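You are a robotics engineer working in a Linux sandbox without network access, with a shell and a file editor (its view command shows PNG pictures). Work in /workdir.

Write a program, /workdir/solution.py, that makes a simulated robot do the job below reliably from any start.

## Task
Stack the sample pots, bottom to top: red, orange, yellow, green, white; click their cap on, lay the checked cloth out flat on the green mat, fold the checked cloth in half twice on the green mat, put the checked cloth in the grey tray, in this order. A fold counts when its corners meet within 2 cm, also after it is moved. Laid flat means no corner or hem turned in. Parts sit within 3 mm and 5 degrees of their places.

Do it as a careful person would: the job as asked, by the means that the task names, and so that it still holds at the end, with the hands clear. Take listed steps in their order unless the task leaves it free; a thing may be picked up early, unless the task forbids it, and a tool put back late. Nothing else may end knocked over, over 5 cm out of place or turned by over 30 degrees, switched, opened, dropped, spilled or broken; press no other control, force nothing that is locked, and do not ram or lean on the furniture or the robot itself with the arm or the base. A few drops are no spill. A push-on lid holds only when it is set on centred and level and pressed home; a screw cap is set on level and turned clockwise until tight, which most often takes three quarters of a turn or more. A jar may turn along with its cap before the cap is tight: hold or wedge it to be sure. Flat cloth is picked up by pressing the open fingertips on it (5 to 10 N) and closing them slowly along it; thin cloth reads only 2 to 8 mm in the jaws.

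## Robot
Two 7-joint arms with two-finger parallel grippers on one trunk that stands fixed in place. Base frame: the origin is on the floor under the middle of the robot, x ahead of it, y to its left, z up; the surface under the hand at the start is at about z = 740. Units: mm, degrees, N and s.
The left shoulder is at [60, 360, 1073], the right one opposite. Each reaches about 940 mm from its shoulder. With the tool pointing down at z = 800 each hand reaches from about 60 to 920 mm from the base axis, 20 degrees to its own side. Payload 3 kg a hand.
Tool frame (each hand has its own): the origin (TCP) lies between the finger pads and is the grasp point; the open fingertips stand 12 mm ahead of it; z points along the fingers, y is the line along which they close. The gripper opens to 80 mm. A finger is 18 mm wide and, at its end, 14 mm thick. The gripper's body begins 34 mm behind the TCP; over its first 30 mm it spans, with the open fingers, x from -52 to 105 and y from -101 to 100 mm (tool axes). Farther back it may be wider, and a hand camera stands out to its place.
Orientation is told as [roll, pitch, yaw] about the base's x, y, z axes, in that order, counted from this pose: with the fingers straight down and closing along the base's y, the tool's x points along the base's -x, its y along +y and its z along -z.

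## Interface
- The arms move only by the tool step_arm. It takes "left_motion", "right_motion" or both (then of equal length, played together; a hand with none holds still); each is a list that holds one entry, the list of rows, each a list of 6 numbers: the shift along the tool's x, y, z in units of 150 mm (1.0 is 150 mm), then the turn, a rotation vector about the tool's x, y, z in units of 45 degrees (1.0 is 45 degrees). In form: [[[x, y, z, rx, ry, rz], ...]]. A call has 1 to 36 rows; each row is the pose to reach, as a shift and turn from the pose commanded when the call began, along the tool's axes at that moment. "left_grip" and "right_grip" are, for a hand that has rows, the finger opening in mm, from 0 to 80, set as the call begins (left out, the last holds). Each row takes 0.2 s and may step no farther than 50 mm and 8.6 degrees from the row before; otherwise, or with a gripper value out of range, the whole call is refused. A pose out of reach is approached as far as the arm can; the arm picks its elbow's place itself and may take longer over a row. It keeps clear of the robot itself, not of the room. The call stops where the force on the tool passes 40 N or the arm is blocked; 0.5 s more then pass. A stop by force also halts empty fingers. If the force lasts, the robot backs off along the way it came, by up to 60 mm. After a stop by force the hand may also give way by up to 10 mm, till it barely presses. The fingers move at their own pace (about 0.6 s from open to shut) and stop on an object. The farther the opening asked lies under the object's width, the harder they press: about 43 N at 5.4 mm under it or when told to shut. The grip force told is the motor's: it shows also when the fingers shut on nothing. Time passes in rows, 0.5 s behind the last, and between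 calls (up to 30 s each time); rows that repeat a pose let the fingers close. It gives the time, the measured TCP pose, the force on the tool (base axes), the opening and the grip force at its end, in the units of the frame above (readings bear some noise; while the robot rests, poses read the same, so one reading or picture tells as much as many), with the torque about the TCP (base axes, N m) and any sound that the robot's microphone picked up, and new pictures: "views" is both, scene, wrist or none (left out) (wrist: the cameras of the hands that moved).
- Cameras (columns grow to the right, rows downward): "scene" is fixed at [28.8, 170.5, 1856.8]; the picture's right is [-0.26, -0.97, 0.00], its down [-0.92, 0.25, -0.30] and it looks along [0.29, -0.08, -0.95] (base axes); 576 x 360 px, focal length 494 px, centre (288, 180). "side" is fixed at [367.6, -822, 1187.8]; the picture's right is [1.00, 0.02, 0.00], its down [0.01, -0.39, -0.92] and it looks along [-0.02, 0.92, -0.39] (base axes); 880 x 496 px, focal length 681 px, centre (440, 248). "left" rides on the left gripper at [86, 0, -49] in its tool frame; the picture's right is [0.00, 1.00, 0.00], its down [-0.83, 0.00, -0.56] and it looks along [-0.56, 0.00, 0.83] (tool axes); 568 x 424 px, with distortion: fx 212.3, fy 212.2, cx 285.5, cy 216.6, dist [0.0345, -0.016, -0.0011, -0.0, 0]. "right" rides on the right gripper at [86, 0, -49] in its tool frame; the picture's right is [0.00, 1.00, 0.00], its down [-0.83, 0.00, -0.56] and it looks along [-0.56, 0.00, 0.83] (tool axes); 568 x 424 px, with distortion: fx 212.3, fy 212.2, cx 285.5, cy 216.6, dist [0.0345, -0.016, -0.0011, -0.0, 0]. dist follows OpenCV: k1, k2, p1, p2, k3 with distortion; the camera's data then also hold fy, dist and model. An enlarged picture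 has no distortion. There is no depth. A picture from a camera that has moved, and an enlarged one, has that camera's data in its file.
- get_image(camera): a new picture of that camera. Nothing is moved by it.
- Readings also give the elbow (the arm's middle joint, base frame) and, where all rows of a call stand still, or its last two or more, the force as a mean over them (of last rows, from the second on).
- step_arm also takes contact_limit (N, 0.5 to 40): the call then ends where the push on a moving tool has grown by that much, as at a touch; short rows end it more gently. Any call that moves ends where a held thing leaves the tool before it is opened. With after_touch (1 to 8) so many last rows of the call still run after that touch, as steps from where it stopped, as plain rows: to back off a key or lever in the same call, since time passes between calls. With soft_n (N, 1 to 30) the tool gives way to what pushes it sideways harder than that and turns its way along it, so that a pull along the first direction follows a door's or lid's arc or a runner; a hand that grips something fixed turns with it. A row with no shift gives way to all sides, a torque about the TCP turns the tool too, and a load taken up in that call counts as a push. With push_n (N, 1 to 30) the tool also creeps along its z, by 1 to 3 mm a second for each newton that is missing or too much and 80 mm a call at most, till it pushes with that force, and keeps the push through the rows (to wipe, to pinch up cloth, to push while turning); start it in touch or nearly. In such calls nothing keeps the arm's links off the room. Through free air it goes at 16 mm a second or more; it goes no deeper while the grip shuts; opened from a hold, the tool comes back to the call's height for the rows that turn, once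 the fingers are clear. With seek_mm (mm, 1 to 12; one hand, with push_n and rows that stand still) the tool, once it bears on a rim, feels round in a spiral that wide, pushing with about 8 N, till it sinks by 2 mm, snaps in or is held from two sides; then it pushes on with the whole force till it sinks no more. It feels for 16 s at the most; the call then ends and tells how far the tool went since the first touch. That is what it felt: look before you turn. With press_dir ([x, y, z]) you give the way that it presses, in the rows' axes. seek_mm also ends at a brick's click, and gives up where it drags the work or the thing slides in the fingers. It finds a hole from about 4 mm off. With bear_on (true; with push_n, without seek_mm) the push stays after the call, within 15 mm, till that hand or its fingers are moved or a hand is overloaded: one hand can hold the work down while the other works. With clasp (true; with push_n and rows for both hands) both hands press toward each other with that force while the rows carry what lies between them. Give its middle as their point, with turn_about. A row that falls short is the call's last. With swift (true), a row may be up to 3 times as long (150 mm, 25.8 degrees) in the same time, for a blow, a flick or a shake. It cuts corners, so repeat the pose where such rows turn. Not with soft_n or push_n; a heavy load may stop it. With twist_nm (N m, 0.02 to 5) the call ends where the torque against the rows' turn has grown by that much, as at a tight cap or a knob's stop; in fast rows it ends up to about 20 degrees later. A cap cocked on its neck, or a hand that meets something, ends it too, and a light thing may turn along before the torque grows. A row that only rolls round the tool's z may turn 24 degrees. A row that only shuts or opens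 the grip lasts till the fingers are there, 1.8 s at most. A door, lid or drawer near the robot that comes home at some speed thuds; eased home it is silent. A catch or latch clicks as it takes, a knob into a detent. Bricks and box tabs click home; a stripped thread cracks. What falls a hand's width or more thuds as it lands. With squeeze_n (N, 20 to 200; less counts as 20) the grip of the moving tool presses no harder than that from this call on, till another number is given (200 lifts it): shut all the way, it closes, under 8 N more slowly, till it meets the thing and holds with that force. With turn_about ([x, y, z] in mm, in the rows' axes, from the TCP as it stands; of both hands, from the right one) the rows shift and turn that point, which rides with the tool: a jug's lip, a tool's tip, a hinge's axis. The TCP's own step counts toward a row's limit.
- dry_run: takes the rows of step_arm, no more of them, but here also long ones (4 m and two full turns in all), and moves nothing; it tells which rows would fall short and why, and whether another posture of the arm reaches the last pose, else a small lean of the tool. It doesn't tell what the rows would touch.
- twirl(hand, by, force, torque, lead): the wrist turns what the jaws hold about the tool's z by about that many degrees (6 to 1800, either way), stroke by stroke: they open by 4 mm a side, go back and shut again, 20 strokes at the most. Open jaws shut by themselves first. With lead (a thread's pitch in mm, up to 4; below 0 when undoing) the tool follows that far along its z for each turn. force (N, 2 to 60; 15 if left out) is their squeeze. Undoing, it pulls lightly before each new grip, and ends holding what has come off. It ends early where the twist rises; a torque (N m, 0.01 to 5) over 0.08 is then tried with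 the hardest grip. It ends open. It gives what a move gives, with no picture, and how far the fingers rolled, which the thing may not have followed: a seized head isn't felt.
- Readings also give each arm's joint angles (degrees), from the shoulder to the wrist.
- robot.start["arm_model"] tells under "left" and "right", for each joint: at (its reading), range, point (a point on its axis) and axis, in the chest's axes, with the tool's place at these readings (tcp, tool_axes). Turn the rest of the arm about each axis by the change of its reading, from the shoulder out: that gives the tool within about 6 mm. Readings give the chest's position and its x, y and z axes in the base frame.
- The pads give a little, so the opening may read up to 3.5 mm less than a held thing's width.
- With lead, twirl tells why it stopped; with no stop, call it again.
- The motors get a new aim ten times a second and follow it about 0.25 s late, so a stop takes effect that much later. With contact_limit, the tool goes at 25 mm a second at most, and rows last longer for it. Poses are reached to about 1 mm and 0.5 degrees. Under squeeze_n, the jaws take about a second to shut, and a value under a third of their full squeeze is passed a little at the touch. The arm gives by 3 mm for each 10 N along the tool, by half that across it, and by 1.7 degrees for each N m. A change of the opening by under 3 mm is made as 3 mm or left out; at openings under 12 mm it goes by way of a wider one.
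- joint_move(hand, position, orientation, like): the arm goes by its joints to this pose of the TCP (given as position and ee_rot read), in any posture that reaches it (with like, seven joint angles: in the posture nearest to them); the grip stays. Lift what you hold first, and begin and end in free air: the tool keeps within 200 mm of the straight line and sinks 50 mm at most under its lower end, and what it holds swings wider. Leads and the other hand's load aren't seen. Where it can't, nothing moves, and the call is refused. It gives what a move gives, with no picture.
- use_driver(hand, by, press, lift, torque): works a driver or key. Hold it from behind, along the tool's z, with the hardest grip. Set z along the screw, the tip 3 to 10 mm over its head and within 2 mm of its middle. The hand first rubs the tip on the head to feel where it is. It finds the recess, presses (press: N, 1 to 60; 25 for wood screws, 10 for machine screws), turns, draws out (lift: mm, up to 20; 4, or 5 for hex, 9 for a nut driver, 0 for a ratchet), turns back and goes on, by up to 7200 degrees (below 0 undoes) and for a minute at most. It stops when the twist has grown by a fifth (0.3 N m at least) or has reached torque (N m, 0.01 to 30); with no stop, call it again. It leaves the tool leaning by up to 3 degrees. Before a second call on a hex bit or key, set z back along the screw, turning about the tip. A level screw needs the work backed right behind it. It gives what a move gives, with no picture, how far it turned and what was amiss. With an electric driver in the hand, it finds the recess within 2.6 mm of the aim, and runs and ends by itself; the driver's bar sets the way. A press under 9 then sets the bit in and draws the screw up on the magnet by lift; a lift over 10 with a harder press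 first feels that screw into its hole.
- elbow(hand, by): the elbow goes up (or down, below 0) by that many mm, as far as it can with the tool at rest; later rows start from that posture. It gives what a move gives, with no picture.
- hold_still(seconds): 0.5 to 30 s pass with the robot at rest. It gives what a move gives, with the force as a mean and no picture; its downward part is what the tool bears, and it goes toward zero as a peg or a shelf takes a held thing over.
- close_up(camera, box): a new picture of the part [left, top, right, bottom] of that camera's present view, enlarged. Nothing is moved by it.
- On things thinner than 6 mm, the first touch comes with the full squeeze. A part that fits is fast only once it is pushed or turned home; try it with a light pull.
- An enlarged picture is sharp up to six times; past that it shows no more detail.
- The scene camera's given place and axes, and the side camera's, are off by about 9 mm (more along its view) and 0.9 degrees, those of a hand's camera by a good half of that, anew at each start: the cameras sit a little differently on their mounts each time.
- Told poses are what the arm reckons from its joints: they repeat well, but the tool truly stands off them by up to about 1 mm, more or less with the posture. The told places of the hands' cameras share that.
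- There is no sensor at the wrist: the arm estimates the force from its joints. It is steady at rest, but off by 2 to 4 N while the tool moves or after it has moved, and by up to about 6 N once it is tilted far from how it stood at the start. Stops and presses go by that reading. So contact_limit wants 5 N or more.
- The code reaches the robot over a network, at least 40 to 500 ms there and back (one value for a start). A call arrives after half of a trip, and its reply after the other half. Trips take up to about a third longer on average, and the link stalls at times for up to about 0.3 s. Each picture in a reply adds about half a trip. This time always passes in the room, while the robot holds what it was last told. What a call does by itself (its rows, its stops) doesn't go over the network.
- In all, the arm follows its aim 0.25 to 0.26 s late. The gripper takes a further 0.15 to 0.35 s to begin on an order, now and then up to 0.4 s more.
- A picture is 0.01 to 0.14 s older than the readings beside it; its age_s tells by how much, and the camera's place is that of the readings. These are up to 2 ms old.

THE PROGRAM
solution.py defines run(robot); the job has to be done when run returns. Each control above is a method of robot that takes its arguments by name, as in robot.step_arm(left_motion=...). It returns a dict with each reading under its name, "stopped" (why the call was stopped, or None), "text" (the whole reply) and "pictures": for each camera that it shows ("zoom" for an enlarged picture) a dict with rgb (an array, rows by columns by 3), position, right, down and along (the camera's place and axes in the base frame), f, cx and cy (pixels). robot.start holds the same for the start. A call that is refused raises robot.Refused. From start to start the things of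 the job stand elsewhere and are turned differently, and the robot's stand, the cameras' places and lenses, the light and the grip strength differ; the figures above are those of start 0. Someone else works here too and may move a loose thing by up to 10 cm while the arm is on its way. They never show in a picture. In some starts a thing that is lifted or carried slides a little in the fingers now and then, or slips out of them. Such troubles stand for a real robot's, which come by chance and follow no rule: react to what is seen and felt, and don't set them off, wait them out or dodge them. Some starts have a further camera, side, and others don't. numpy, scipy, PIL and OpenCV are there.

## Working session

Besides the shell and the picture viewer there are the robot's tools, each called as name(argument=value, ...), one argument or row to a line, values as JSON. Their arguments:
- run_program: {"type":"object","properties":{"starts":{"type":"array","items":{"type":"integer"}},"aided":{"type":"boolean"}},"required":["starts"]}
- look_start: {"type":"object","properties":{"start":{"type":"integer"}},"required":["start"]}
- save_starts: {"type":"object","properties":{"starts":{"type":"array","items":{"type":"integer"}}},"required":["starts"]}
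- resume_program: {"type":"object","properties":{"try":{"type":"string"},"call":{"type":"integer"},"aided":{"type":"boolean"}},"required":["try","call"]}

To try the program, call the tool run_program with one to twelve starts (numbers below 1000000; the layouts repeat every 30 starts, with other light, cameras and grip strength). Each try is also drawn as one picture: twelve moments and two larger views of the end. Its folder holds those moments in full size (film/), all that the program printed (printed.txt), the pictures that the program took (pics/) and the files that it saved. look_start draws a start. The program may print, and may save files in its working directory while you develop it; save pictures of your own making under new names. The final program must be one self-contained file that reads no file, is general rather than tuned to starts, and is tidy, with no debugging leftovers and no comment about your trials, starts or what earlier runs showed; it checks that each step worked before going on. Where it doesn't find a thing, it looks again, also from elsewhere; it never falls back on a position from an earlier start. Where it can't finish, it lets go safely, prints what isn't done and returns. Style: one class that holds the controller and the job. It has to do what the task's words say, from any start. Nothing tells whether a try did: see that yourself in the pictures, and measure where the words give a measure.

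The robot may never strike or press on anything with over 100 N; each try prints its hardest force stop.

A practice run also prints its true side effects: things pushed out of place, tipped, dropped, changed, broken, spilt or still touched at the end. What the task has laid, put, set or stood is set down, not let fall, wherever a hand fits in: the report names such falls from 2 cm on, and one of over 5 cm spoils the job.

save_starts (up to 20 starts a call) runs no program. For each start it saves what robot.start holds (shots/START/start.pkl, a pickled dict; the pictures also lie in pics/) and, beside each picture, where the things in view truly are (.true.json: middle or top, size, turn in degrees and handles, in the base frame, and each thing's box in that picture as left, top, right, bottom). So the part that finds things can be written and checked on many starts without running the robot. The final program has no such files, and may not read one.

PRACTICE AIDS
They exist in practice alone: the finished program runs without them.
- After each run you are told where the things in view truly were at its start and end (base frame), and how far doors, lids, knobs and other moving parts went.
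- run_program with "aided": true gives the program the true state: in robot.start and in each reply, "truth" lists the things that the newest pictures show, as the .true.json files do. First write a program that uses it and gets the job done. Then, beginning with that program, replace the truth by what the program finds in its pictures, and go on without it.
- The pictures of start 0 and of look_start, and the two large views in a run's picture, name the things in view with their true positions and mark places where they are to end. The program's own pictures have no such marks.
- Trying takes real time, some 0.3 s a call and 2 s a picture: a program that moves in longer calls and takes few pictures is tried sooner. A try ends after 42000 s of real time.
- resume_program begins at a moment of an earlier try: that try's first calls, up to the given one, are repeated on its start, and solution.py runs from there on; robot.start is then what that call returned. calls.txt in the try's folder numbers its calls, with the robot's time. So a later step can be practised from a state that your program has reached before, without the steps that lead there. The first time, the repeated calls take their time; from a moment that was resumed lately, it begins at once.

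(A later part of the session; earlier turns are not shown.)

View /workdir/pics/m.png

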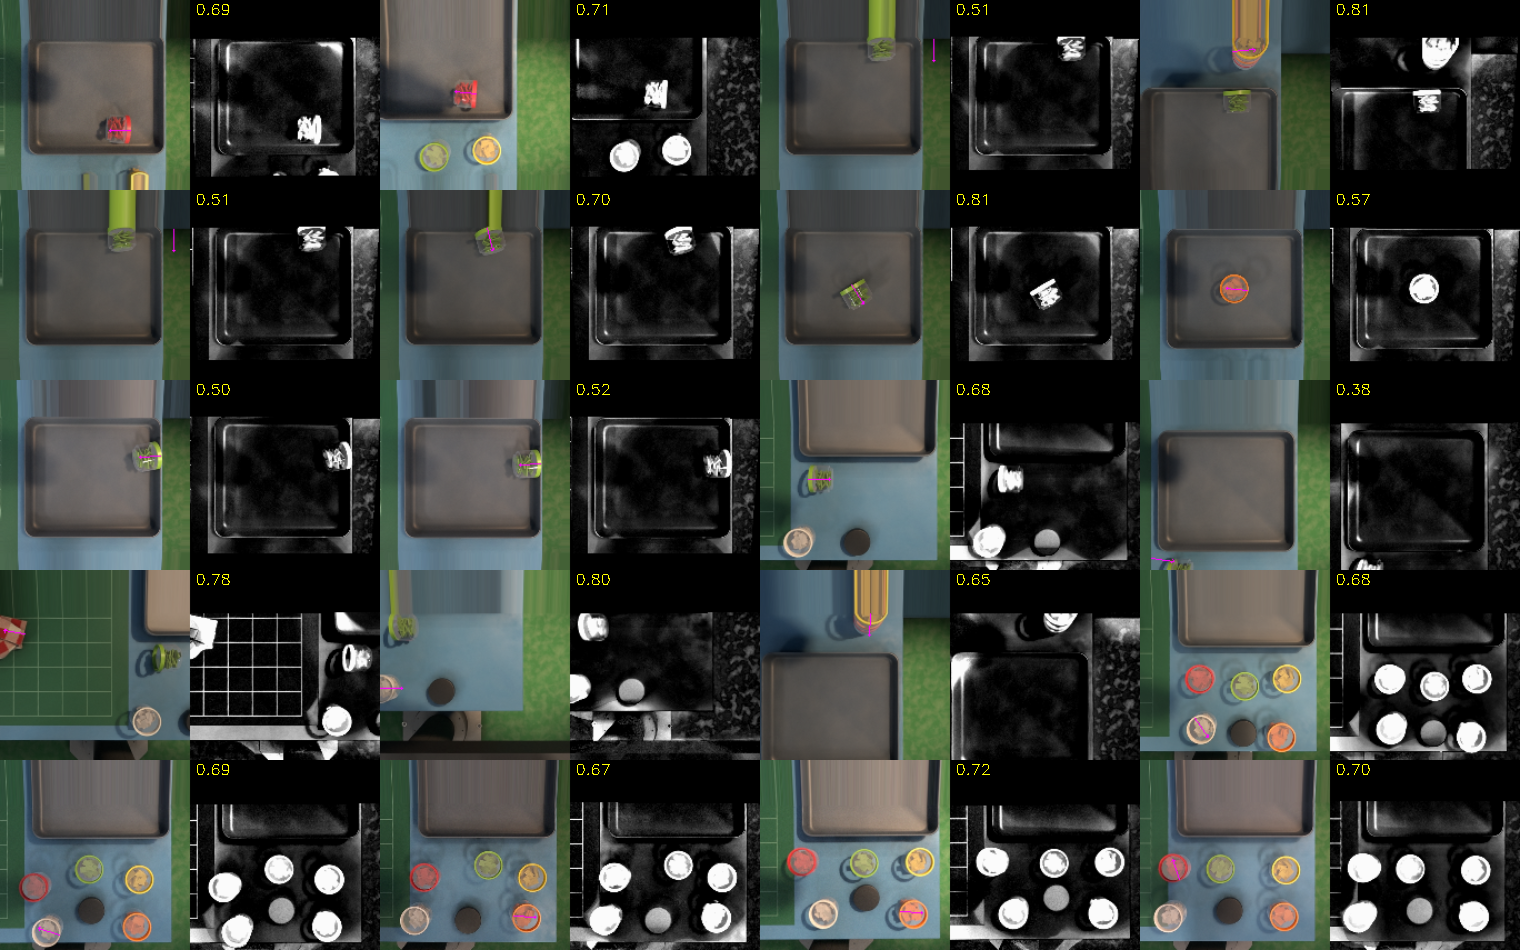

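```bash
cd /workdir; wc -l src/*.py; cat src/a_head.py src/b_cam.py src/c_pots.py
```

```text
  120 src/a_head.py
  175 src/b_cam.py
   80 src/c_pots.py
  195 src/d_cloth.py
  145 src/e_core.py
  190 src/f_pots.py
  371 src/g_spread.py
  239 src/h_fold.py
    4 src/z_run.py
 1519 total
"""Stacks and caps the sample pots, then spreads the checked cloth, folds it twice and puts it in the tray.

Everything is found with the hand cameras, whose mounts are first calibrated on the grid of the mat.
Lengths are in mm, angles in degrees, and places in the base frame.
"""
from contextlib import suppress
from itertools import permutations

import cv2
import numpy as np
from scipy import ndimage, optimize
from scipy.spatial import cKDTree
from scipy.spatial.transform import Rotation

HANDS = ("left", "right")
SIDE = {"left": 1, "right": -1}
X, Y, Z = np.eye(3)
SHOULDER = {hand: 60 * X + 360 * SIDE[hand] * Y for hand in HANDS}
WRIST = 207.0           # how far the wrist is behind the TCP
ELBOW_IN = (-75, -25, 85, 120, 25, 90, 0)   # the right arm's joints for reaching in close to its shoulder
SWIFT = 148.0           # the length of a row in a fling
FINGER_LINE = 0.24      # the fingers hide what lies lower than this in a hand picture (tangent of the angle)

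TABLE = 740.0
HANDY = np.array([490.0, 270.0, TABLE])     # where the middle of the flat cloth suits the reach of both arms best
MAT = np.array([440.0, 570.0])
MAT_GRID = 50.0
MARGIN = 30.0           # the width of the bare table in front of the mat
TRAY = np.array([229.0, 259.0])
TRAY_RIM, TRAY_FLOOR = 30.0, 4.0

# The parts of the stack from the bottom up, with their looks as looks_of tells them.
PARTS = {"red": (1.0, 0.0, 0), "orange": (0.45, -0.5, 0), "yellow": (0.1, -0.75, 0), "green": (-0.15, -0.75, 0),
         "white": (0.08, -0.1, 0), "cap": (0.0, 0.0, 1)}
POT_RADIUS, POT_HEIGHT, CAP_HEIGHT, NESTING = 26.0, 40.0, 17.0, 6.0

LONG, SHORT, CHECK_PERIOD = 412.0, 352.0, 40.0
# The least and the greatest length and width that the cloth shows when it is roughly spread, and after each good fold.
SPREAD = (388, 328), (436, 376)
FOLDED = ((398, 338), (428, 368)), ((202, 342), (222, 370)), ((200, 170), (220, 193))
TOP_CORNER = -1, 1      # the near left corner, which ends on top of the other three
BITE = 30.0             # how much of a corner the jaws take
TWO_LAYERS = 3.1        # the widest opening of jaws that hold a ridge of single cloth
WIDEST = np.hypot(LONG, SHORT) - 2 * BITE
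GAP = 8.0               # how far outside an edge the outer finger comes down for a pinch
PAT = 4.5               # the height at which the fingertips flatten cloth without bearing on the mat
# How the hands take the cloth: the yaw that each prefers, counted from the straight way out of its shoulder, and its pitch.
CASTING = {"left": (69, 25), "right": (-69, 15)}
LAYING = {"left": (69, 0), "right": (40, 0)}
# The way of a hand that casts hanging cloth out behind it: along the mat and above it, in lengths of the cloth.
CAST = ((0.59, 0.93), (0.41, 0.92), (0.22, 0.92), (0.04, 0.92), (0.22, 0.83), (1.0, 0.02))
STEPS = 300             # how often the cloth is looked at and handled before the job is given up


class Setback(Exception):
    """A step did not work, but may be tried again."""


class GiveUp(Exception):
    """The job cannot be finished."""


# Geometry

def at(point, height):
    return np.array([point[0], point[1], height], float)


def unit(vector):
    return vector / np.linalg.norm(vector)


def apart(first, second):
    """The distance between points, seen from above."""
    return np.linalg.norm((first - second)[..., :2], axis=-1)


def heading(angle):
    return np.cos(np.radians(angle)) * X + np.sin(np.radians(angle)) * Y


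def bearing(vector):
    return np.degrees(np.arctan2(vector[1], vector[0]))


def nearest_turn(angle, wanted, period):
    return wanted + (angle - wanted + period / 2) % period - period / 2


def turn(rotation_vector):
    return Rotation.from_rotvec(rotation_vector, degrees=True).as_matrix()


def turn_between(first, second):
    return Rotation.from_matrix(first.T @ second).as_rotvec(degrees=True)


def tool(yaw=0.0, pitch=0.0, roll=0.0):
    """The tool's axes; a positive pitch leans the hand so that its camera rises."""
    return Rotation.from_euler("xyz", [roll, pitch, yaw], degrees=True).as_matrix() @ np.diag([-1.0, 1.0, -1.0])


def pointed(axes, towards, angle):
    """These axes, leaned so that the fingers point a little towards a level direction."""
    return turn(np.cross(-Z, towards) * angle) @ axes


def jaws_along(hand, point, direction, hold):
    """The axes within a hand's range at which its jaws close best along a level direction, and how far they are off."""
    straight, (preferred, pitch) = bearing(point - SHOULDER[hand]), hold[hand]
    yaw = nearest_turn(bearing(direction) + 90, straight + preferred, 180)
    skew = np.clip(yaw, straight - 120, straight + 120) - yaw
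    return tool(yaw + skew, max(pitch, np.interp(apart(point, SHOULDER[hand]), [250, 350], [28, 0]))), skew


def tcp_over(point, axes):
    """Where the TCP is when the lowest edges of the fingertips are at this point."""
    return point - 12 * axes[:, 2] + 9 * axes[:, 0] * np.clip(10 * axes[2, 0], -1, 1)


# Pictures

def axes_of(picture):
    return np.array([picture["right"], picture["down"], picture["along"]], float).T


def lens_of(picture):
    matrix = np.array([[picture["f"], 0, picture["cx"] - 0.5],
                       [0, picture.get("fy", picture["f"]), picture["cy"] - 0.5],
                       [0, 0, 1.0]])
    return matrix, np.asarray(picture.get("dist", np.zeros(5)), float)


def remounted(picture, mount):
    """The picture with its camera shifted and turned by the six numbers of a mount's error."""
    axes = axes_of(picture)
    right, down, along = (axes @ turn(mount[3:])).T
    return dict(picture, position=picture["position"] + axes @ mount[:3], right=right, down=down, along=along)


def project(picture, points):
    """The pixels of these points, and which of them are in free view."""
    local = (np.asarray(points, float) - picture["position"]) @ axes_of(picture)
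    depth = np.maximum(local[..., 2], 1.0)
    x, y = local[..., 0] / depth, local[..., 1] / depth
    matrix, (k1, k2, p1, p2, k3) = lens_of(picture)
    r2 = np.minimum(x * x + y * y, 3.0)
    radial = 1 + r2 * (k1 + r2 * (k2 + r2 * k3))
    u = matrix[0, 0] * (x * radial + 2 * p1 * x * y + p2 * (r2 + 2 * x * x)) + matrix[0, 2]
    v = matrix[1, 1] * (y * radial + 2 * p2 * x * y + p1 * (r2 + 2 * y * y)) + matrix[1, 2]
    rows, cols = picture["rgb"].shape[:2]
    seen = (local[..., 2] > 1) & (u >= 0) & (u <= cols - 1) & (v >= 0) & (v <= rows - 1) & (y < FINGER_LINE)
    return np.stack([u, v], -1), seen


def colours_at(picture, points):
    """The colours that the picture shows at a two-dimensional array of points, and which are in free view."""
    pixels, seen = project(picture, points)
    return cv2.remap(picture["rgb"], pixels.astype(np.float32), None, cv2.INTER_LINEAR,
                     borderMode=cv2.BORDER_REPLICATE), seen


def local_rays(picture, pixels):
    flat = cv2.undistortPoints(np.asarray(pixels, float).reshape(-1, 1, 2), *lens_of(picture))[:, 0]
    return np.c_[flat, np.ones(len(flat))]


def on_plane(picture, rays, height):
    ways = rays @ axes_of(picture).T
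    return (picture["position"] + ways * ((height - picture["position"][2]) / np.minimum(ways[:, 2:], -1e-3)))[:, :2]


def level_grid(middle, reach, cell=1.0):
    """Points on a level plane round a middle; rows run along x and columns along y."""
    x, y = np.meshgrid(*(np.arange(-r, r + cell / 2, cell) for r in reach), indexing="ij")
    return middle + x[..., None] * X + y[..., None] * Y


def tints(rgb, blur=1.0):
    """How red and how blue each pixel is against its green, whatever its brightness."""
    light = np.log(cv2.GaussianBlur(rgb.astype(np.float32), (0, 0), blur) + 6)
    return light[..., 0] - light[..., 1], light[..., 2] - light[..., 1]


def disc(radius):
    return cv2.getStructuringElement(cv2.MORPH_ELLIPSE, (2 * radius + 1,) * 2)


def peak(values):
    return np.unravel_index(np.argmax(values), values.shape)


def correlate(values, pattern):
    return cv2.filter2D(values.astype(np.float32), -1, pattern.astype(np.float32), borderType=cv2.BORDER_CONSTANT)


def edge_field(rgb, blur, faint):
    """Edge strength from 0 to 1 at each pixel, as a complex number whose angle is twice that of the edge's normal."""
    light = cv2.GaussianBlur(np.log(rgb.astype(np.float32) + 12), (0, 0), blur)
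    light -= 0.5 * light.mean(2, keepdims=True)
    slope = np.gradient(light, axis=1) + 1j * np.gradient(light, axis=0)
    return (slope ** 2).sum(2) / ((np.abs(slope) ** 2).sum(2) + faint ** 2)


def match_edges(field, outline):
    """For each place, the share of an outline, given like an edge field, that is found there."""
    return (correlate(field.real, outline.real) + correlate(field.imag, outline.imag)) / np.abs(outline).sum()


# Mat and tray

def mat_coloured(rgb):
    red, blue = tints(rgb, 2.0)
    return (red < -0.12) & (blue < -0.06)


def outside(points, middle, angle, size):
    """How far points lie outside a level rectangle, seen from above; negative within it."""
    return (np.abs((points - middle) @ turn(angle * Z))[..., :2] - size / 2).max(-1)


def find_mat(picture):
    """The middle of the green rectangle that has no green round about, or None."""
    grid = level_grid(at(picture["position"], TABLE), MAT, 3)
    rgb, seen = colours_at(picture, grid)
    distance = outside(level_grid(0 * Z, (360, 360), 3), 0 * Z, 0, MAT)
    pattern = -distance * np.exp(-(distance / 16) ** 2)
    match = correlate(np.where(mat_coloured(rgb), 1, -1) * seen, pattern) / np.abs(pattern).sum()
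    return grid[peak(match)] if match.max() > 0.5 else None


def find_tray(picture, middle):
    """The middle, turn and size of the rectangle of edges that is the tray's rim, or None."""
    grid = level_grid(middle + TRAY_RIM * Z, (270, 290), 2)
    rgb, seen = colours_at(picture, grid)
    field = edge_field(rgb, 0.7, 0.03) * seen
    best, clearest = None, 0.52
    for angle in range(-30, 31):
        distance = outside(level_grid(0 * Z, (180, 180), 2), 0 * Z, angle, TRAY)
        normal = np.gradient(distance, axis=1) + 1j * np.gradient(distance, axis=0)
        match = match_edges(field, np.exp(2j * np.angle(normal) - (distance / 2) ** 2))
        if match.max() > clearest:
            best, clearest = (grid[peak(match)], angle, TRAY), match.max()
    return best


def grid_lines(picture, mat):
    """Rays to points on the thin pale lines of the mat, and the base axis that each line runs across."""
    grey = np.log(picture["rgb"].astype(np.float32).sum(2) + 20)
    d = {order: ndimage.gaussian_filter(grey, 1.3, order=order) for order in ((0, 1), (1, 0), (0, 2), (2, 0), (1, 1))}
    angle = 0.5 * np.arctan2(-2 * d[1, 1], d[2, 0] - d[0, 2])
    nx, ny = np.cos(angle), np.sin(angle)
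    curve = d[0, 2] * nx * nx + 2 * d[1, 1] * nx * ny + d[2, 0] * ny * ny
    shift = -(d[0, 1] * nx + d[1, 0] * ny) / np.minimum(curve, -1e-6)
    inside = cv2.erode(mat_coloured(picture["rgb"]).astype(np.uint8), disc(4)) > 0
    v, u = np.nonzero(inside & (curve < -0.022) & (np.abs(shift) < 0.55))
    if not len(v):
        return np.zeros((0, 3)), np.zeros(0, int)
    normals = np.c_[nx[v, u], ny[v, u]]
    pixels = np.c_[u, v] + normals * shift[v, u][:, None]
    rays = local_rays(picture, pixels)
    places = on_plane(picture, rays, TABLE)
    ways = np.abs(on_plane(picture, local_rays(picture, pixels + normals[:, ::-1] * [1, -1]), TABLE) - places)
    steep = np.linalg.norm(places - picture["position"][:2], axis=1) < 1.3 * (picture["position"][2] - TABLE)
    on_mat = (np.abs(places - mat[:2]) < MAT / 2 - 15).all(1)
    good = np.nonzero(on_mat & steep & (ways.min(1) < 0.2 * ways.max(1)))[0]
    good = good[::max(1, len(good) // 500)]
    return rays[good], ways[good].argmin(1)


def fit_mounts(views, mat):
    """The mount errors that bring the grid lines of all (hand, picture) views together, and the worst misfit."""
    lines = [(HANDS.index(hand), picture, *grid_lines(picture, mat)) for hand, picture in views]
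    if min(len(rays) for _, _, rays, _ in lines) < 60:
        return None, np.inf

    def misfits(values):
        pitch = MAT_GRID + values[15]
        for index, picture, rays, across in lines:
            places = on_plane(remounted(picture, values[6 * index:6 * index + 6]), rays, TABLE + values[16])
            places = (places - mat[:2]) @ turn(values[14] * Z)[:2, :2] - values[12:14]
            yield (places[np.arange(len(across)), across] + pitch / 2) % pitch - pitch / 2

    def residuals(values):
        return np.concatenate([*misfits(values), values[:12] * np.tile([0.1, 0.1, 0.1, 1, 1, 1], 2)])

    values = np.zeros(17)
    phases = np.exp(2j * np.pi * residuals(values)[:-12] / MAT_GRID)
    across = np.concatenate([line[3] for line in lines])
    values[12:14] = [np.angle(phases[across == axis].sum()) * MAT_GRID / (2 * np.pi) for axis in (0, 1)]
    for scale in (5, 0.7):
        values = optimize.least_squares(residuals, values, loss="cauchy", f_scale=scale).x
    return dict(zip(HANDS, values[:12].reshape(2, 6))), max(np.median(np.abs(m)) for m in misfits(values))


# Pots and cap

def looks_of(picture, top):
    """How red and how blue the rim round a top is, and 1 if its middle is black, else 0."""
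    round_it = np.array([heading(angle) for angle in range(0, 360, 6)])
    middle, rim, beside = np.log(colours_at(picture, top + np.array([12, 24.3, 34])[:, None, None] * round_it)[0] + 6.0)
    red, _, blue = np.median(rim - rim[:, [1]], axis=0)
    return np.array([red, blue, np.median(middle.max(1)) < np.percentile(beside[:, 1], 70) - 0.15])


def find_rims(picture, middle, reach):
    """The round tops of a pot's size on the level of the middle, the clearest first."""
    grid = level_grid(middle, np.add(reach, POT_RADIUS + 4))
    rgb, seen = colours_at(picture, grid)
    offset = np.arange(-30, 31)[None, :] + 1j * np.arange(-30, 31)[:, None]
    ring = np.exp(2j * np.angle(offset) - (np.abs(offset) - POT_RADIUS) ** 2)
    match = match_edges(edge_field(rgb, 0.8, 0.03) * seen, ring)
    peaks = (match > 0.62) & (match == ndimage.maximum_filter(match, 61))
    return list(grid[peaks][np.argsort(-match[peaks])])


def find_parts(picture, middle, reach):
    """The top and the looks of each pot, and of the cap, that stands on the level of the middle."""
    for height in (POT_HEIGHT, CAP_HEIGHT):
        for top in find_rims(picture, middle + height * Z, reach):
            looks = looks_of(picture, top)
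            if looks[2] == (height == CAP_HEIGHT):
                yield top, looks


def name_parts(parts, names):
    """Gives these names to the parts whose looks suit them best when all are taken together."""
    if not parts:
        return {}
    misfit = np.array([[np.linalg.norm(looks - PARTS[name]) for _, looks in parts] for name in names])
    return {names[row]: parts[col][0] for row, col in zip(*optimize.linear_sum_assignment(np.minimum(misfit, 0.5) ** 2))
            if misfit[row, col] < 0.5}


def find_toppled(picture, tray):
    """The top of a pot that lies on its side in the tray, told by its bright rim, and the bearing of its foot."""
    grid = level_grid(at(tray[0], TABLE + TRAY_FLOOR + 1.7 * POT_RADIUS), TRAY / 2 + 30)
    light = np.log(colours_at(picture, grid)[0] + 6.0)
    bright = np.clip((light - np.median(light, axis=(0, 1))).max(-1), 0, 0.7) * (outside(grid, *tray) < -3)
    best, clearest = None, 0.2
    for angle in range(0, 360, 4):
        def mean_in(x, y, *size):
            within = outside(level_grid(0 * Z, (42, 42)) @ turn(angle * Z), x * X + y * Y, 0, np.array(size)) < 0
            return correlate(bright, within / within.sum())

        ground = np.max([mean_in(-5, 0, 6, 46), mean_in(4, 33, 7, 10), mean_in(4, -33, 7, 10)], axis=0)
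        match = mean_in(4, 0, 7, 48) - ground + 0.3 * (mean_in(22, 0, 20, 36) - ground)
        if match.max() > clearest:
            best, clearest = (at(grid[peak(match)], TABLE + TRAY_FLOOR + POT_RADIUS), angle), match.max()
    return best


def fit_rim(picture, name, top, reach):
    """The shift of a top, within this reach, at which the visible edges of its rim fit the picture best."""
    out = np.array([heading(angle) for angle in range(0, 360, 8)])
    facing = (out @ (picture["position"] - top) > POT_RADIUS)[:, None]
    if name == "cap":
        points = POT_RADIUS * out - np.where(facing, 11, 3) * Z
    else:
        points = np.r_[POT_RADIUS * out - 8 * facing * Z, 22.5 * out - 6 * ~facing * Z]
    points = top + np.stack([points, points + 0.01 * np.cross(Z, points)])
    field = edge_field(picture["rgb"], 1.2, 0.02)
    scale = picture["f"] / np.linalg.norm(picture["position"] - top)
    best, spans = np.zeros(3), np.array(reach, float)
    for _ in range(6):
        smooth = ndimage.gaussian_filter(field, max(1.0, scale * spans[0] / 8))
        steps = np.meshgrid(*(np.linspace(-span, span, 7) if span else [0] for span in spans))
        tries = best + np.stack(steps, -1).reshape(-1, 3)
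        pixels = project(picture, points[:, None] + tries[:, None])[0]
        found = ndimage.map_coordinates(smooth, [pixels[0, ..., 1], pixels[0, ..., 0]], order=1)
        clearness = -(found * np.exp(-2j * np.angle((pixels[1] - pixels[0]) @ [1, 1j]))).real.mean(1)
        best, spans = tries[clearness.argmax()], spans / 2
    return best
```

```bash
cd /workdir; cat src/e_core.py src/f_pots.py; cat dev/tp.py
```

```text
class Job:
    """The controller of both arms and the job that it does."""

    def __init__(self, robot):
        self.robot = robot
        self.state = robot.start
        self.aim = {hand: self.pose(hand) for hand in HANDS}
        self.mount = {hand: np.zeros(6) for hand in HANDS}
        self.mat = self.tray = self.view = None
        self.heard = ""
        self.stack = []
        self.corners = []
        self.misses = []
        self.phases = {}
        self.flings = self.lays = self.smoothings = self.inspections = self.span = self.folds = 0

    # Moving

    def pose(self, hand):
        roll, pitch, yaw = self.state[hand + "_ee_rot"]
        return np.array(self.state[hand + "_position"], float), tool(yaw, pitch, roll)

    def place(self, hand):
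        return self.pose(hand)[0]

    def opening(self, hand):
        return self.state[hand + "_opening"]

    def rows_through(self, ways, step):
        """Evenly spaced poses that take each hand through its waypoints, all hands in step."""
        rows = {hand: [self.aim[hand]] for hand in ways}
        for goals in zip(*ways.values()):
            legs = {hand: (*rows[hand][-1], point - rows[hand][-1][0], turn_between(rows[hand][-1][1], axes))
                    for hand, (point, axes) in zip(ways, goals)}
            count = max(max(np.linalg.norm(shift) / step, np.linalg.norm(spin) / (24 if step == SWIFT else 8))
                        for _, _, shift, spin in legs.values())
            shares = np.linspace(0, 1, max(1, int(np.ceil(count))) + 1)[1:]
            for hand, (point, axes, shift, spin) in legs.items():
                rows[hand] += [(point + share * shift, axes @ turn(share * spin)) for share in shares]
        return {hand: poses[1:] for hand, poses in rows.items()}

    def move(self, ways, step=40.0, grip=None, rest=0, pressing=False, **options):
        """Takes hands to a (point, axes) pose or through a list of them; returns why it stopped early, or None."""
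        ways = {hand: way if isinstance(way, list) else [way] for hand, way in ways.items()}
        rows = self.rows_through({hand: way + way[-1:] * rest for hand, way in ways.items()}, step)
        if grip is not None:
            options.update({hand + "_grip": float(grip) for hand in ways})
        for first in range(0, len(next(iter(rows.values()))), 36):
            for hand in ways:
                origin, frame = self.aim[hand]
                part = rows[hand][first:first + 36]
                options[hand + "_motion"] = [[[*map(float, (point - origin) @ frame / 150),
                                               *map(float, turn_between(frame, axes) / 45)] for point, axes in part]]
                self.aim[hand] = part[-1]
            self.state = self.robot.step_arm(swift=step == SWIFT, **options)
            self.heard += self.state["text"].partition("heard")[2]
            for hand in ways:
                (point, axes), (aimed_point, aimed_axes) = self.pose(hand), self.aim[hand]
                astray = np.linalg.norm(point - aimed_point) > 2 or np.linalg.norm(turn_between(axes, aimed_axes)) > 1
                if self.state["stopped"] or (astray and not pressing):
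                    self.aim[hand] = point, axes
            if self.state["stopped"] or "out of reach" in self.state["text"]:
                break
        return self.state["stopped"]

    def travel(self, ways, **options):
        """A move that nothing should stop."""
        stopped = self.move(ways, **options)
        if stopped:
            raise Setback(stopped)

    def shifted(self, hand, shift):
        return self.aim[hand][0] + shift, self.aim[hand][1]

    def raised(self, hand, height):
        """The pose to which a hand rises; close to its shoulder it has to lean out to do so."""
        point, axes = self.shifted(hand, Z * max(0.0, height - self.aim[hand][0][2]))
        cramped = np.clip(325 - apart(point - WRIST * axes[:, 2], SHOULDER[hand]), 0, 80)
        return point, pointed(axes, unit(at(SHOULDER[hand] - point, 0)), np.degrees(cramped / WRIST))

    def set_grip(self, hands, opening, **options):
        return self.move({hand: self.aim[hand] for hand in hands}, grip=opening, **options)

    def take_posture(self, hand, like):
        """Brings the arm as near to these joint angles as it can be with the hand where it is."""
        with suppress(self.robot.Refused):
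            self.state = self.robot.joint_move(hand=hand, position=self.state[hand + "_position"],
                                               orientation=self.state[hand + "_ee_rot"], like=[*map(float, like)])
            self.aim[hand] = self.pose(hand)

    def untwist(self, hand):
        """Brings the elbow back up if the arm has swung it aside to reach a place near its shoulder."""
        if abs(self.state[hand + "_joint angles"][2]) > 45:
            self.take_posture(hand, (bearing(self.place(hand) - SHOULDER[hand]), 0, 0, 120, 0, 60, 0))

    # Looking

    def picture(self, hand, box=None):
        reply = self.robot.close_up(camera=hand, box=box) if box else self.robot.get_image(camera=hand)
        return remounted(next(iter(reply["pictures"].values())), self.mount[hand])

    def close_up(self, hand, picture, points):
        """An enlarged picture of the part of this one that shows these points."""
        pixels = project(picture, points)[0].reshape(-1, 2)
        box = np.clip([pixels.min(0) - 12, pixels.max(0) + 12], 0, picture["rgb"].shape[1::-1])
        return self.picture(hand, [int(edge) for edge in box.ravel()])

    def get_bearings(self):
        """Finds the mat and calibrates both hand cameras on its grid."""
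        aside = at((500, -330), 1080), tool()
        for y in (300, 450, 150):
            self.travel({"left": (at((580, y), 1130), tool(0, 24)), "right": aside}, grip=80)
            overview = self.picture("left")
            self.mat = find_mat(overview)
            if self.mat is not None:
                break
        else:
            raise GiveUp("the green mat was not found")
        stations = {"left": [(120, 0, 260, tool(0, 30)), (80, 60, 160, tool(70)), (80, 0, 160, tool()),
                             (80, -30, 160, tool(-90))],
                    "right": [(-20, -220, 240, tool(40, 25)), (-50, -200, 160, tool(120)),
                              (-20, -200, 160, tool(-30))]}
        for shift in (0 * X, 30 * X + 20 * Z):
            views = []
            for hand, poses in stations.items():
                for *offset, axes in poses:
                    self.travel({hand: (self.mat + offset + shift, axes)})
                    views.append((hand, self.picture(hand)))
                self.park(hand)
            mounts, misfit = fit_mounts(views, self.mat)
            if misfit < 0.8:
                self.mount = mounts
                refined = find_mat(remounted(overview, mounts["left"]))
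                self.mat = self.mat if refined is None else refined
                return
        raise GiveUp("the hand cameras could not be calibrated")

    def berth(self, hand):
        return self.mat + ([0, 250, 310] if hand == "left" else [-20, -480, 310]), tool()

    def park(self, *hands):
        for hand in hands:
            self.travel({hand: [self.raised(hand, 880), self.berth(hand)]})
            self.untwist(hand)

    # The pots

    def survey(self, *offsets):
        """Brings the right hand's camera over one place after the other, given from the mat, and yields them."""
        for offset in offsets:
            middle = self.mat + at(offset, 0)
            self.travel({"right": [self.raised("right", 990), (middle + [60, -20, 300], tool(0, 28))]}, grip=80)
            self.untwist("right")
            yield middle

    def locate_tray(self):
        for middle in self.survey((100, -420), (30, -380), (130, -330)):
            self.tray = find_tray(self.picture("right"), middle)
            if self.tray:
                return
        raise GiveUp("the grey tray was not found")

    def locate_parts(self, names):
        """The tops of the parts that are still loose, or None if not all of them are found."""
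        parts = []
        for middle in self.survey((-80, -400), (100, -440), (-100, -200), (-160, -470), (240, -470)):
            for top, looks in find_parts(self.picture("right", [130, 20, 440, 250]), middle, (200, 260)):
                known = [other for other, _ in parts] + self.stack[:1]
                if all(np.linalg.norm((top - other)[:2]) > 45 for other in known):
                    parts.append((top + TRAY_FLOOR * Z * (outside(top, *self.tray) < 0), looks))
            tops = name_parts(parts, names)
            if len(tops) == len(names):
                return tops
        return None

    def room_round(self, points, tops):
        """How far these points are from the tray's rim and from the pots with these tops."""
        return min([np.abs(outside(points, *self.tray) + 3).min() - 3]
                   + [np.linalg.norm((points - top)[..., :2], axis=-1).min() - POT_RADIUS for top in tops])

    def sight(self, name, top, axes, grip=None):
        """Measures a top from close by, always from the same place beside it so that errors cancel.

        Returns its place on the expected level, and how much higher it seems to be.
        """
        self.travel({"right": (top - 50 * axes[:, 0] + 70 * Z, axes)}, grip=grip)
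        picture = self.picture("right", [175, 60, 395, 225])
        rims = find_rims(picture, top, (12, 12))
        if not rims or np.linalg.norm(rims[0] - top) > 12:
            raise Setback(f"the {name} part is not where it was")
        return (rims[0] + fit_rim(picture, name, rims[0], (3, 3, 0)), fit_rim(picture, name, rims[0], (4, 4, 8))[2])

    def holds_part(self):
        return abs(self.opening("right") - 2 * POT_RADIUS + 1) < 3 and self.state["right_gripper_force"] > 2

    def take_part(self, name, top, axes):
        """Grips a part by its rim and lifts it clear of the others; returns where the TCP is from its top."""
        self.travel({"right": [(top + 45 * Z, axes), (top + 18 * Z, axes)]}, step=25, grip=64, squeeze_n=50)
        self.travel({"right": (top + (1.0 if name == "cap" else -8.0) * Z, axes)}, step=4, contact_limit=8)
        hold = self.place("right") - top
        self.set_grip(["right"], 0, rest=3)
        if not self.holds_part():
            raise Setback(f"the {name} part is not in the jaws")
        self.travel({"right": self.shifted("right", 52 * Z)}, step=15, grip=0)
        return hold - (hold @ axes[:, 1]) * axes[:, 1]

    def lower_part(self, seat, axes):
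        """Lowers the held part until it bears; returns how far above its seat the TCP then is."""
        self.travel({"right": [(at(seat, self.aim["right"][0][2]), axes), (seat + 18 * Z, axes)]}, step=20)
        aim = at(self.aim["right"][0] + seat - self.place("right"), seat[2])
        stopped = self.move({"right": [(aim + 12 * Z, axes), (aim - 8 * Z, axes)]}, step=1.5, contact_limit=6)
        if not stopped or not self.holds_part():
            raise Setback("the part did not come to bear")
        return self.place("right")[2] - seat[2]

    def release_part(self):
        for _ in range(3):
            if not self.set_grip(["right"], 66, rest=2):
                break
        self.move({"right": self.shifted("right", 50 * Z)}, step=20, grip=66)

    def carry_part(self, point, axes):
        """Carries the held part level and low, and changes its height only beside the stack."""
        here = self.aim["right"][0]
        beside = max(here, point, key=lambda end: end[0]) - 110 * X
        self.travel({"right": [(at(beside, here[2]), axes), (at(beside, point[2]), axes), (point, axes)]}, step=30)

    def set_in_tray(self, axes):
        floor = at(self.tray[0], TABLE + TRAY_FLOOR)
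        self.travel({"right": (floor + 80 * Z, axes)}, step=30)
        self.move({"right": (floor + 10 * Z, axes)}, step=2, contact_limit=6)
        self.release_part()

    def set_aside(self):
        """Sets a part that is still held down in the tray, and frees the hand."""
        with suppress(Setback):
            if self.holds_part():
                self.travel({"right": self.shifted("right", 30 * Z)}, step=15)
                self.travel({"right": self.shifted("right", at(self.tray[0] - self.place("right"), 0) / 2)}, step=30)
                return self.set_in_tray(self.aim["right"][1])
        self.release_part()

    def bring_out(self, name, top, axes):
        """Moves a part into the tray that stands so close to the shoulder that only a leaning hand can take it."""
        self.take_posture("right", ELBOW_IN)
        self.take_part(name, top, pointed(axes, axes[:, 0], np.copysign(18, axes[:, 0] @ (SHOULDER["right"] - top))))
        self.set_in_tray(self.aim["right"][1])

    def stand_up_pot(self):
        """Stands up a pot that has fallen on its side in the tray: once it is tipped past its balance, it rights itself."""
        top = self.tray[0]
        for _ in range(2):
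            self.travel({"right": (at(top + 53 * X, TABLE + 260), tool(0, 28))}, grip=66, squeeze_n=50)
            found = find_toppled(self.picture("right", [170, 85, 400, 265]), self.tray)
            if not found:
                raise Setback("not all loose pots were found")
            top, foot = found
        yaw = nearest_turn(foot, -20, 180)
        if heading(yaw) @ heading(foot) > 0:
            before, after = -18, 42
        elif (top - self.tray[0])[0] < 30:
            before, after = 30, -25
        else:
            before = after = -18  # beside the stack there is only room to bring it to the tray's middle
        grip, axes = top + 6 * heading(foot) + 2 * Z, tool(yaw, before)
        if self.stack and outside(self.stack[0], grip - 40 * heading(yaw), yaw, np.array([160, 200])) < POT_RADIUS:
            raise GiveUp("a pot lies too close to the stack")
        off_wall = np.clip((self.tray[0] - grip) @ axes[:, 1], -30, 30) * axes[:, 1]
        self.travel({"right": [(grip + 220 * Z, axes), (grip + 50 * Z, axes)]})
        self.travel({"right": [(grip + shift, axes) for shift in (16 * Z, 16 * Z + off_wall, off_wall)]},
                    step=4, contact_limit=10)
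        self.set_grip(["right"], 0, rest=3)
        self.travel({"right": self.shifted("right", 30 * Z)}, step=15)
        self.travel({"right": (at(self.tray[0], self.aim["right"][0][2]), axes)}, step=20)
        self.set_in_tray(tool(yaw, after))

    def click_cap(self, top, axes):
        """Presses on the cap with the shut fingertips, here and there, until it is heard to snap in."""
        presses = [(26, top), (35, top)] + [(35, top + 10 * heading(angle)) for angle in (180, 0, 90, 270)]
        while "snap" not in self.heard and "click" not in self.heard:
            if not presses:
                return False
            force, spot = presses.pop(0)
            self.set_grip(["right"], 0)
            self.travel({"right": (tcp_over(spot + 6 * Z, axes), axes)}, step=15)
            self.move({"right": self.shifted("right", -35 * Z)}, step=1.2, contact_limit=force)
            self.move({"right": self.shifted("right", 15 * Z)}, step=8)
        return True

    def add_part(self, names):
        """Puts the first of the loose parts on the stack, which is built behind the tray, out of the cloth's way."""
        name, stack_axes = names[0], tool(-50)
        height = CAP_HEIGHT if name == "cap" else POT_HEIGHT
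        others = self.locate_parts(names)
        if others is None:
            return self.stand_up_pot()
        home = others.pop(name)
        fingers = np.array([(x, y, 0) for x in (-9, 9) for y in (-50, -33, 33, 50)])
        home_axes = max((tool(yaw) for yaw in sorted(range(-75, 91, 15), key=abs)),
                        key=lambda axes: min(10, self.room_round(home + fingers @ axes.T, others.values())))
        if apart(home, SHOULDER["right"]) < 300:
            return self.bring_out(name, home, home_axes)
        home = self.sight(name, home, home_axes)[0]
        if self.stack:
            goal = self.stack[-1] + (height - NESTING) * Z
        else:
            sites = [self.mat + [x, y, POT_HEIGHT] for y in (-510, -400) for x in (255, 280)]
            goal = max(sites, key=lambda site: min(55, self.room_round(site, others.values())))
        hold = self.take_part(name, home, home_axes)
        self.carry_part(goal + 45 * Z, stack_axes)
        if self.stack:
            self.stack.append(self.sight("topmost", self.stack.pop(), stack_axes)[0])
            goal = at(self.stack[-1] + np.clip(self.stack[0] - self.stack[-1], -0.3, 0.3), goal[2])
        self.heard = ""
        if self.lower_part(goal + hold, stack_axes) > (4.5 if name == "cap" else 2.5) and self.stack:
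            raise Setback(f"the {name} part did not sink into its seat")
        self.release_part()
        slack = 2.5 if name != "cap" else 6 * self.click_cap(goal, stack_axes)
        top, rise = self.sight(name, goal, stack_axes, grip=66)
        if self.stack and (np.linalg.norm(top - goal) >= slack or abs(rise) > slack + 1.5):
            self.take_part(name, top, stack_axes)
            raise Setback(f"the {name} part does not sit right")
        self.stack.append(top)

    def stack_pots(self):
        self.locate_tray()
        for _ in range(3 * len(PARTS)):
            try:
                self.add_part(list(PARTS)[len(self.stack):])
            except Setback:
                self.set_aside()
            if len(self.stack) == len(PARTS):
                return
        raise GiveUp(f"the {list(PARTS)[len(self.stack)]} part could not be stacked")

import sys,time; sys.path.insert(0,'/workdir/dev')
from mv import *
np.set_printoptions(precision=2,suppress=True)
for f in sorted(glob.glob('/workdir/runs/182*/*views.pkl')):
    o=pickle.load(open(f,'rb'))[0]
    if isinstance(o,tuple): print(corner_height(o[1]['low'],o[0]))
def ft(picture,middle,reach,cell=2):
    grid = level_grid(middle + 1.75 * POT_RADIUS * Z, (reach+30,reach+30), cell)
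    rgb,seen=colours_at(picture, grid)
    light = np.log(rgb + 6.0) - np.log(cv2.medianBlur(rgb,51)+6.0)
    warm=light[...,:2].max(-1)
    bright = np.clip(warm.clip(0)+(warm-light[...,2]).clip(0),0,0.7)*seen
    best, clearest = None, -1
    for angle in range(0, 360, 4):
        def mean_in(x, y, *size):
            within = np.clip(0.5-outside(level_grid(0 * Z, (42, 42),cell) @ turn(angle * Z), x * X + y * Y, 0, np.array(size))/cell,0,1)
            return correlate(bright, within / within.sum())
        ground = np.max([mean_in(-5, 0, 6, 46), mean_in(4, 33, 7, 10), mean_in(4, -33, 7, 10)], axis=0)
        match = np.min([mean_in(4, y, 7, 16) for y in (-16,0,16)],axis=0) - ground + 0.3 * (mean_in(22, 0, 20, 36) - ground)
        if match.max() > clearest: best, clearest,pk = (grid[peak(match)], angle), match.max(),peak(match)
    a=rgb[...,::-1].copy(); cv2.arrowedLine(a,(int(pk[1]),int(pk[0])),(int(pk[1]+20*heading(best[1])[1]),int(pk[0]+20*heading(best[1])[0])),(255,0,255),1)
    t=cv2.resize(np.hstack([a[::-1,::-1],np.dstack([(bright[::-1,::-1]*360).astype(np.uint8)]*3)]),(380,190)); cv2.putText(t,'%.2f'%clearest,(195,14),0,.5,(0,255,255))
    return best,clearest,t
if __name__=='__main__':
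  T=[]
  F=[f for r in '152_start128 153_start138 154_start138 173_start286 181_start21'.split() for f in sorted(glob.glob(f'/workdir/runs/{r}/*stand_up_pot.pkl'))[::2]]
  F+=[f'/workdir/runs/181_start22/{n}_locate_parts.pkl' for n in (115,117,119,121,123)]+[sorted(glob.glob(f'/workdir/runs/181_start{s}/*locate_parts.pkl'))[0] for s in (20,23,25,27,28)]
  for f in F[:20]:
    p,_,mat,_=pickle.load(open(f,'rb')); t0=time.time(); b,c,t=ft(p,at(p['position'],740),140); T.append(t); print(f[14:],b,round(c,2),round(time.time()-t0,1))
  cv2.imwrite('/workdir/pics/m.png',np.vstack([np.hstack(T[i:i+4]) for i in range(0,len(T)//4*4,4)]))
```

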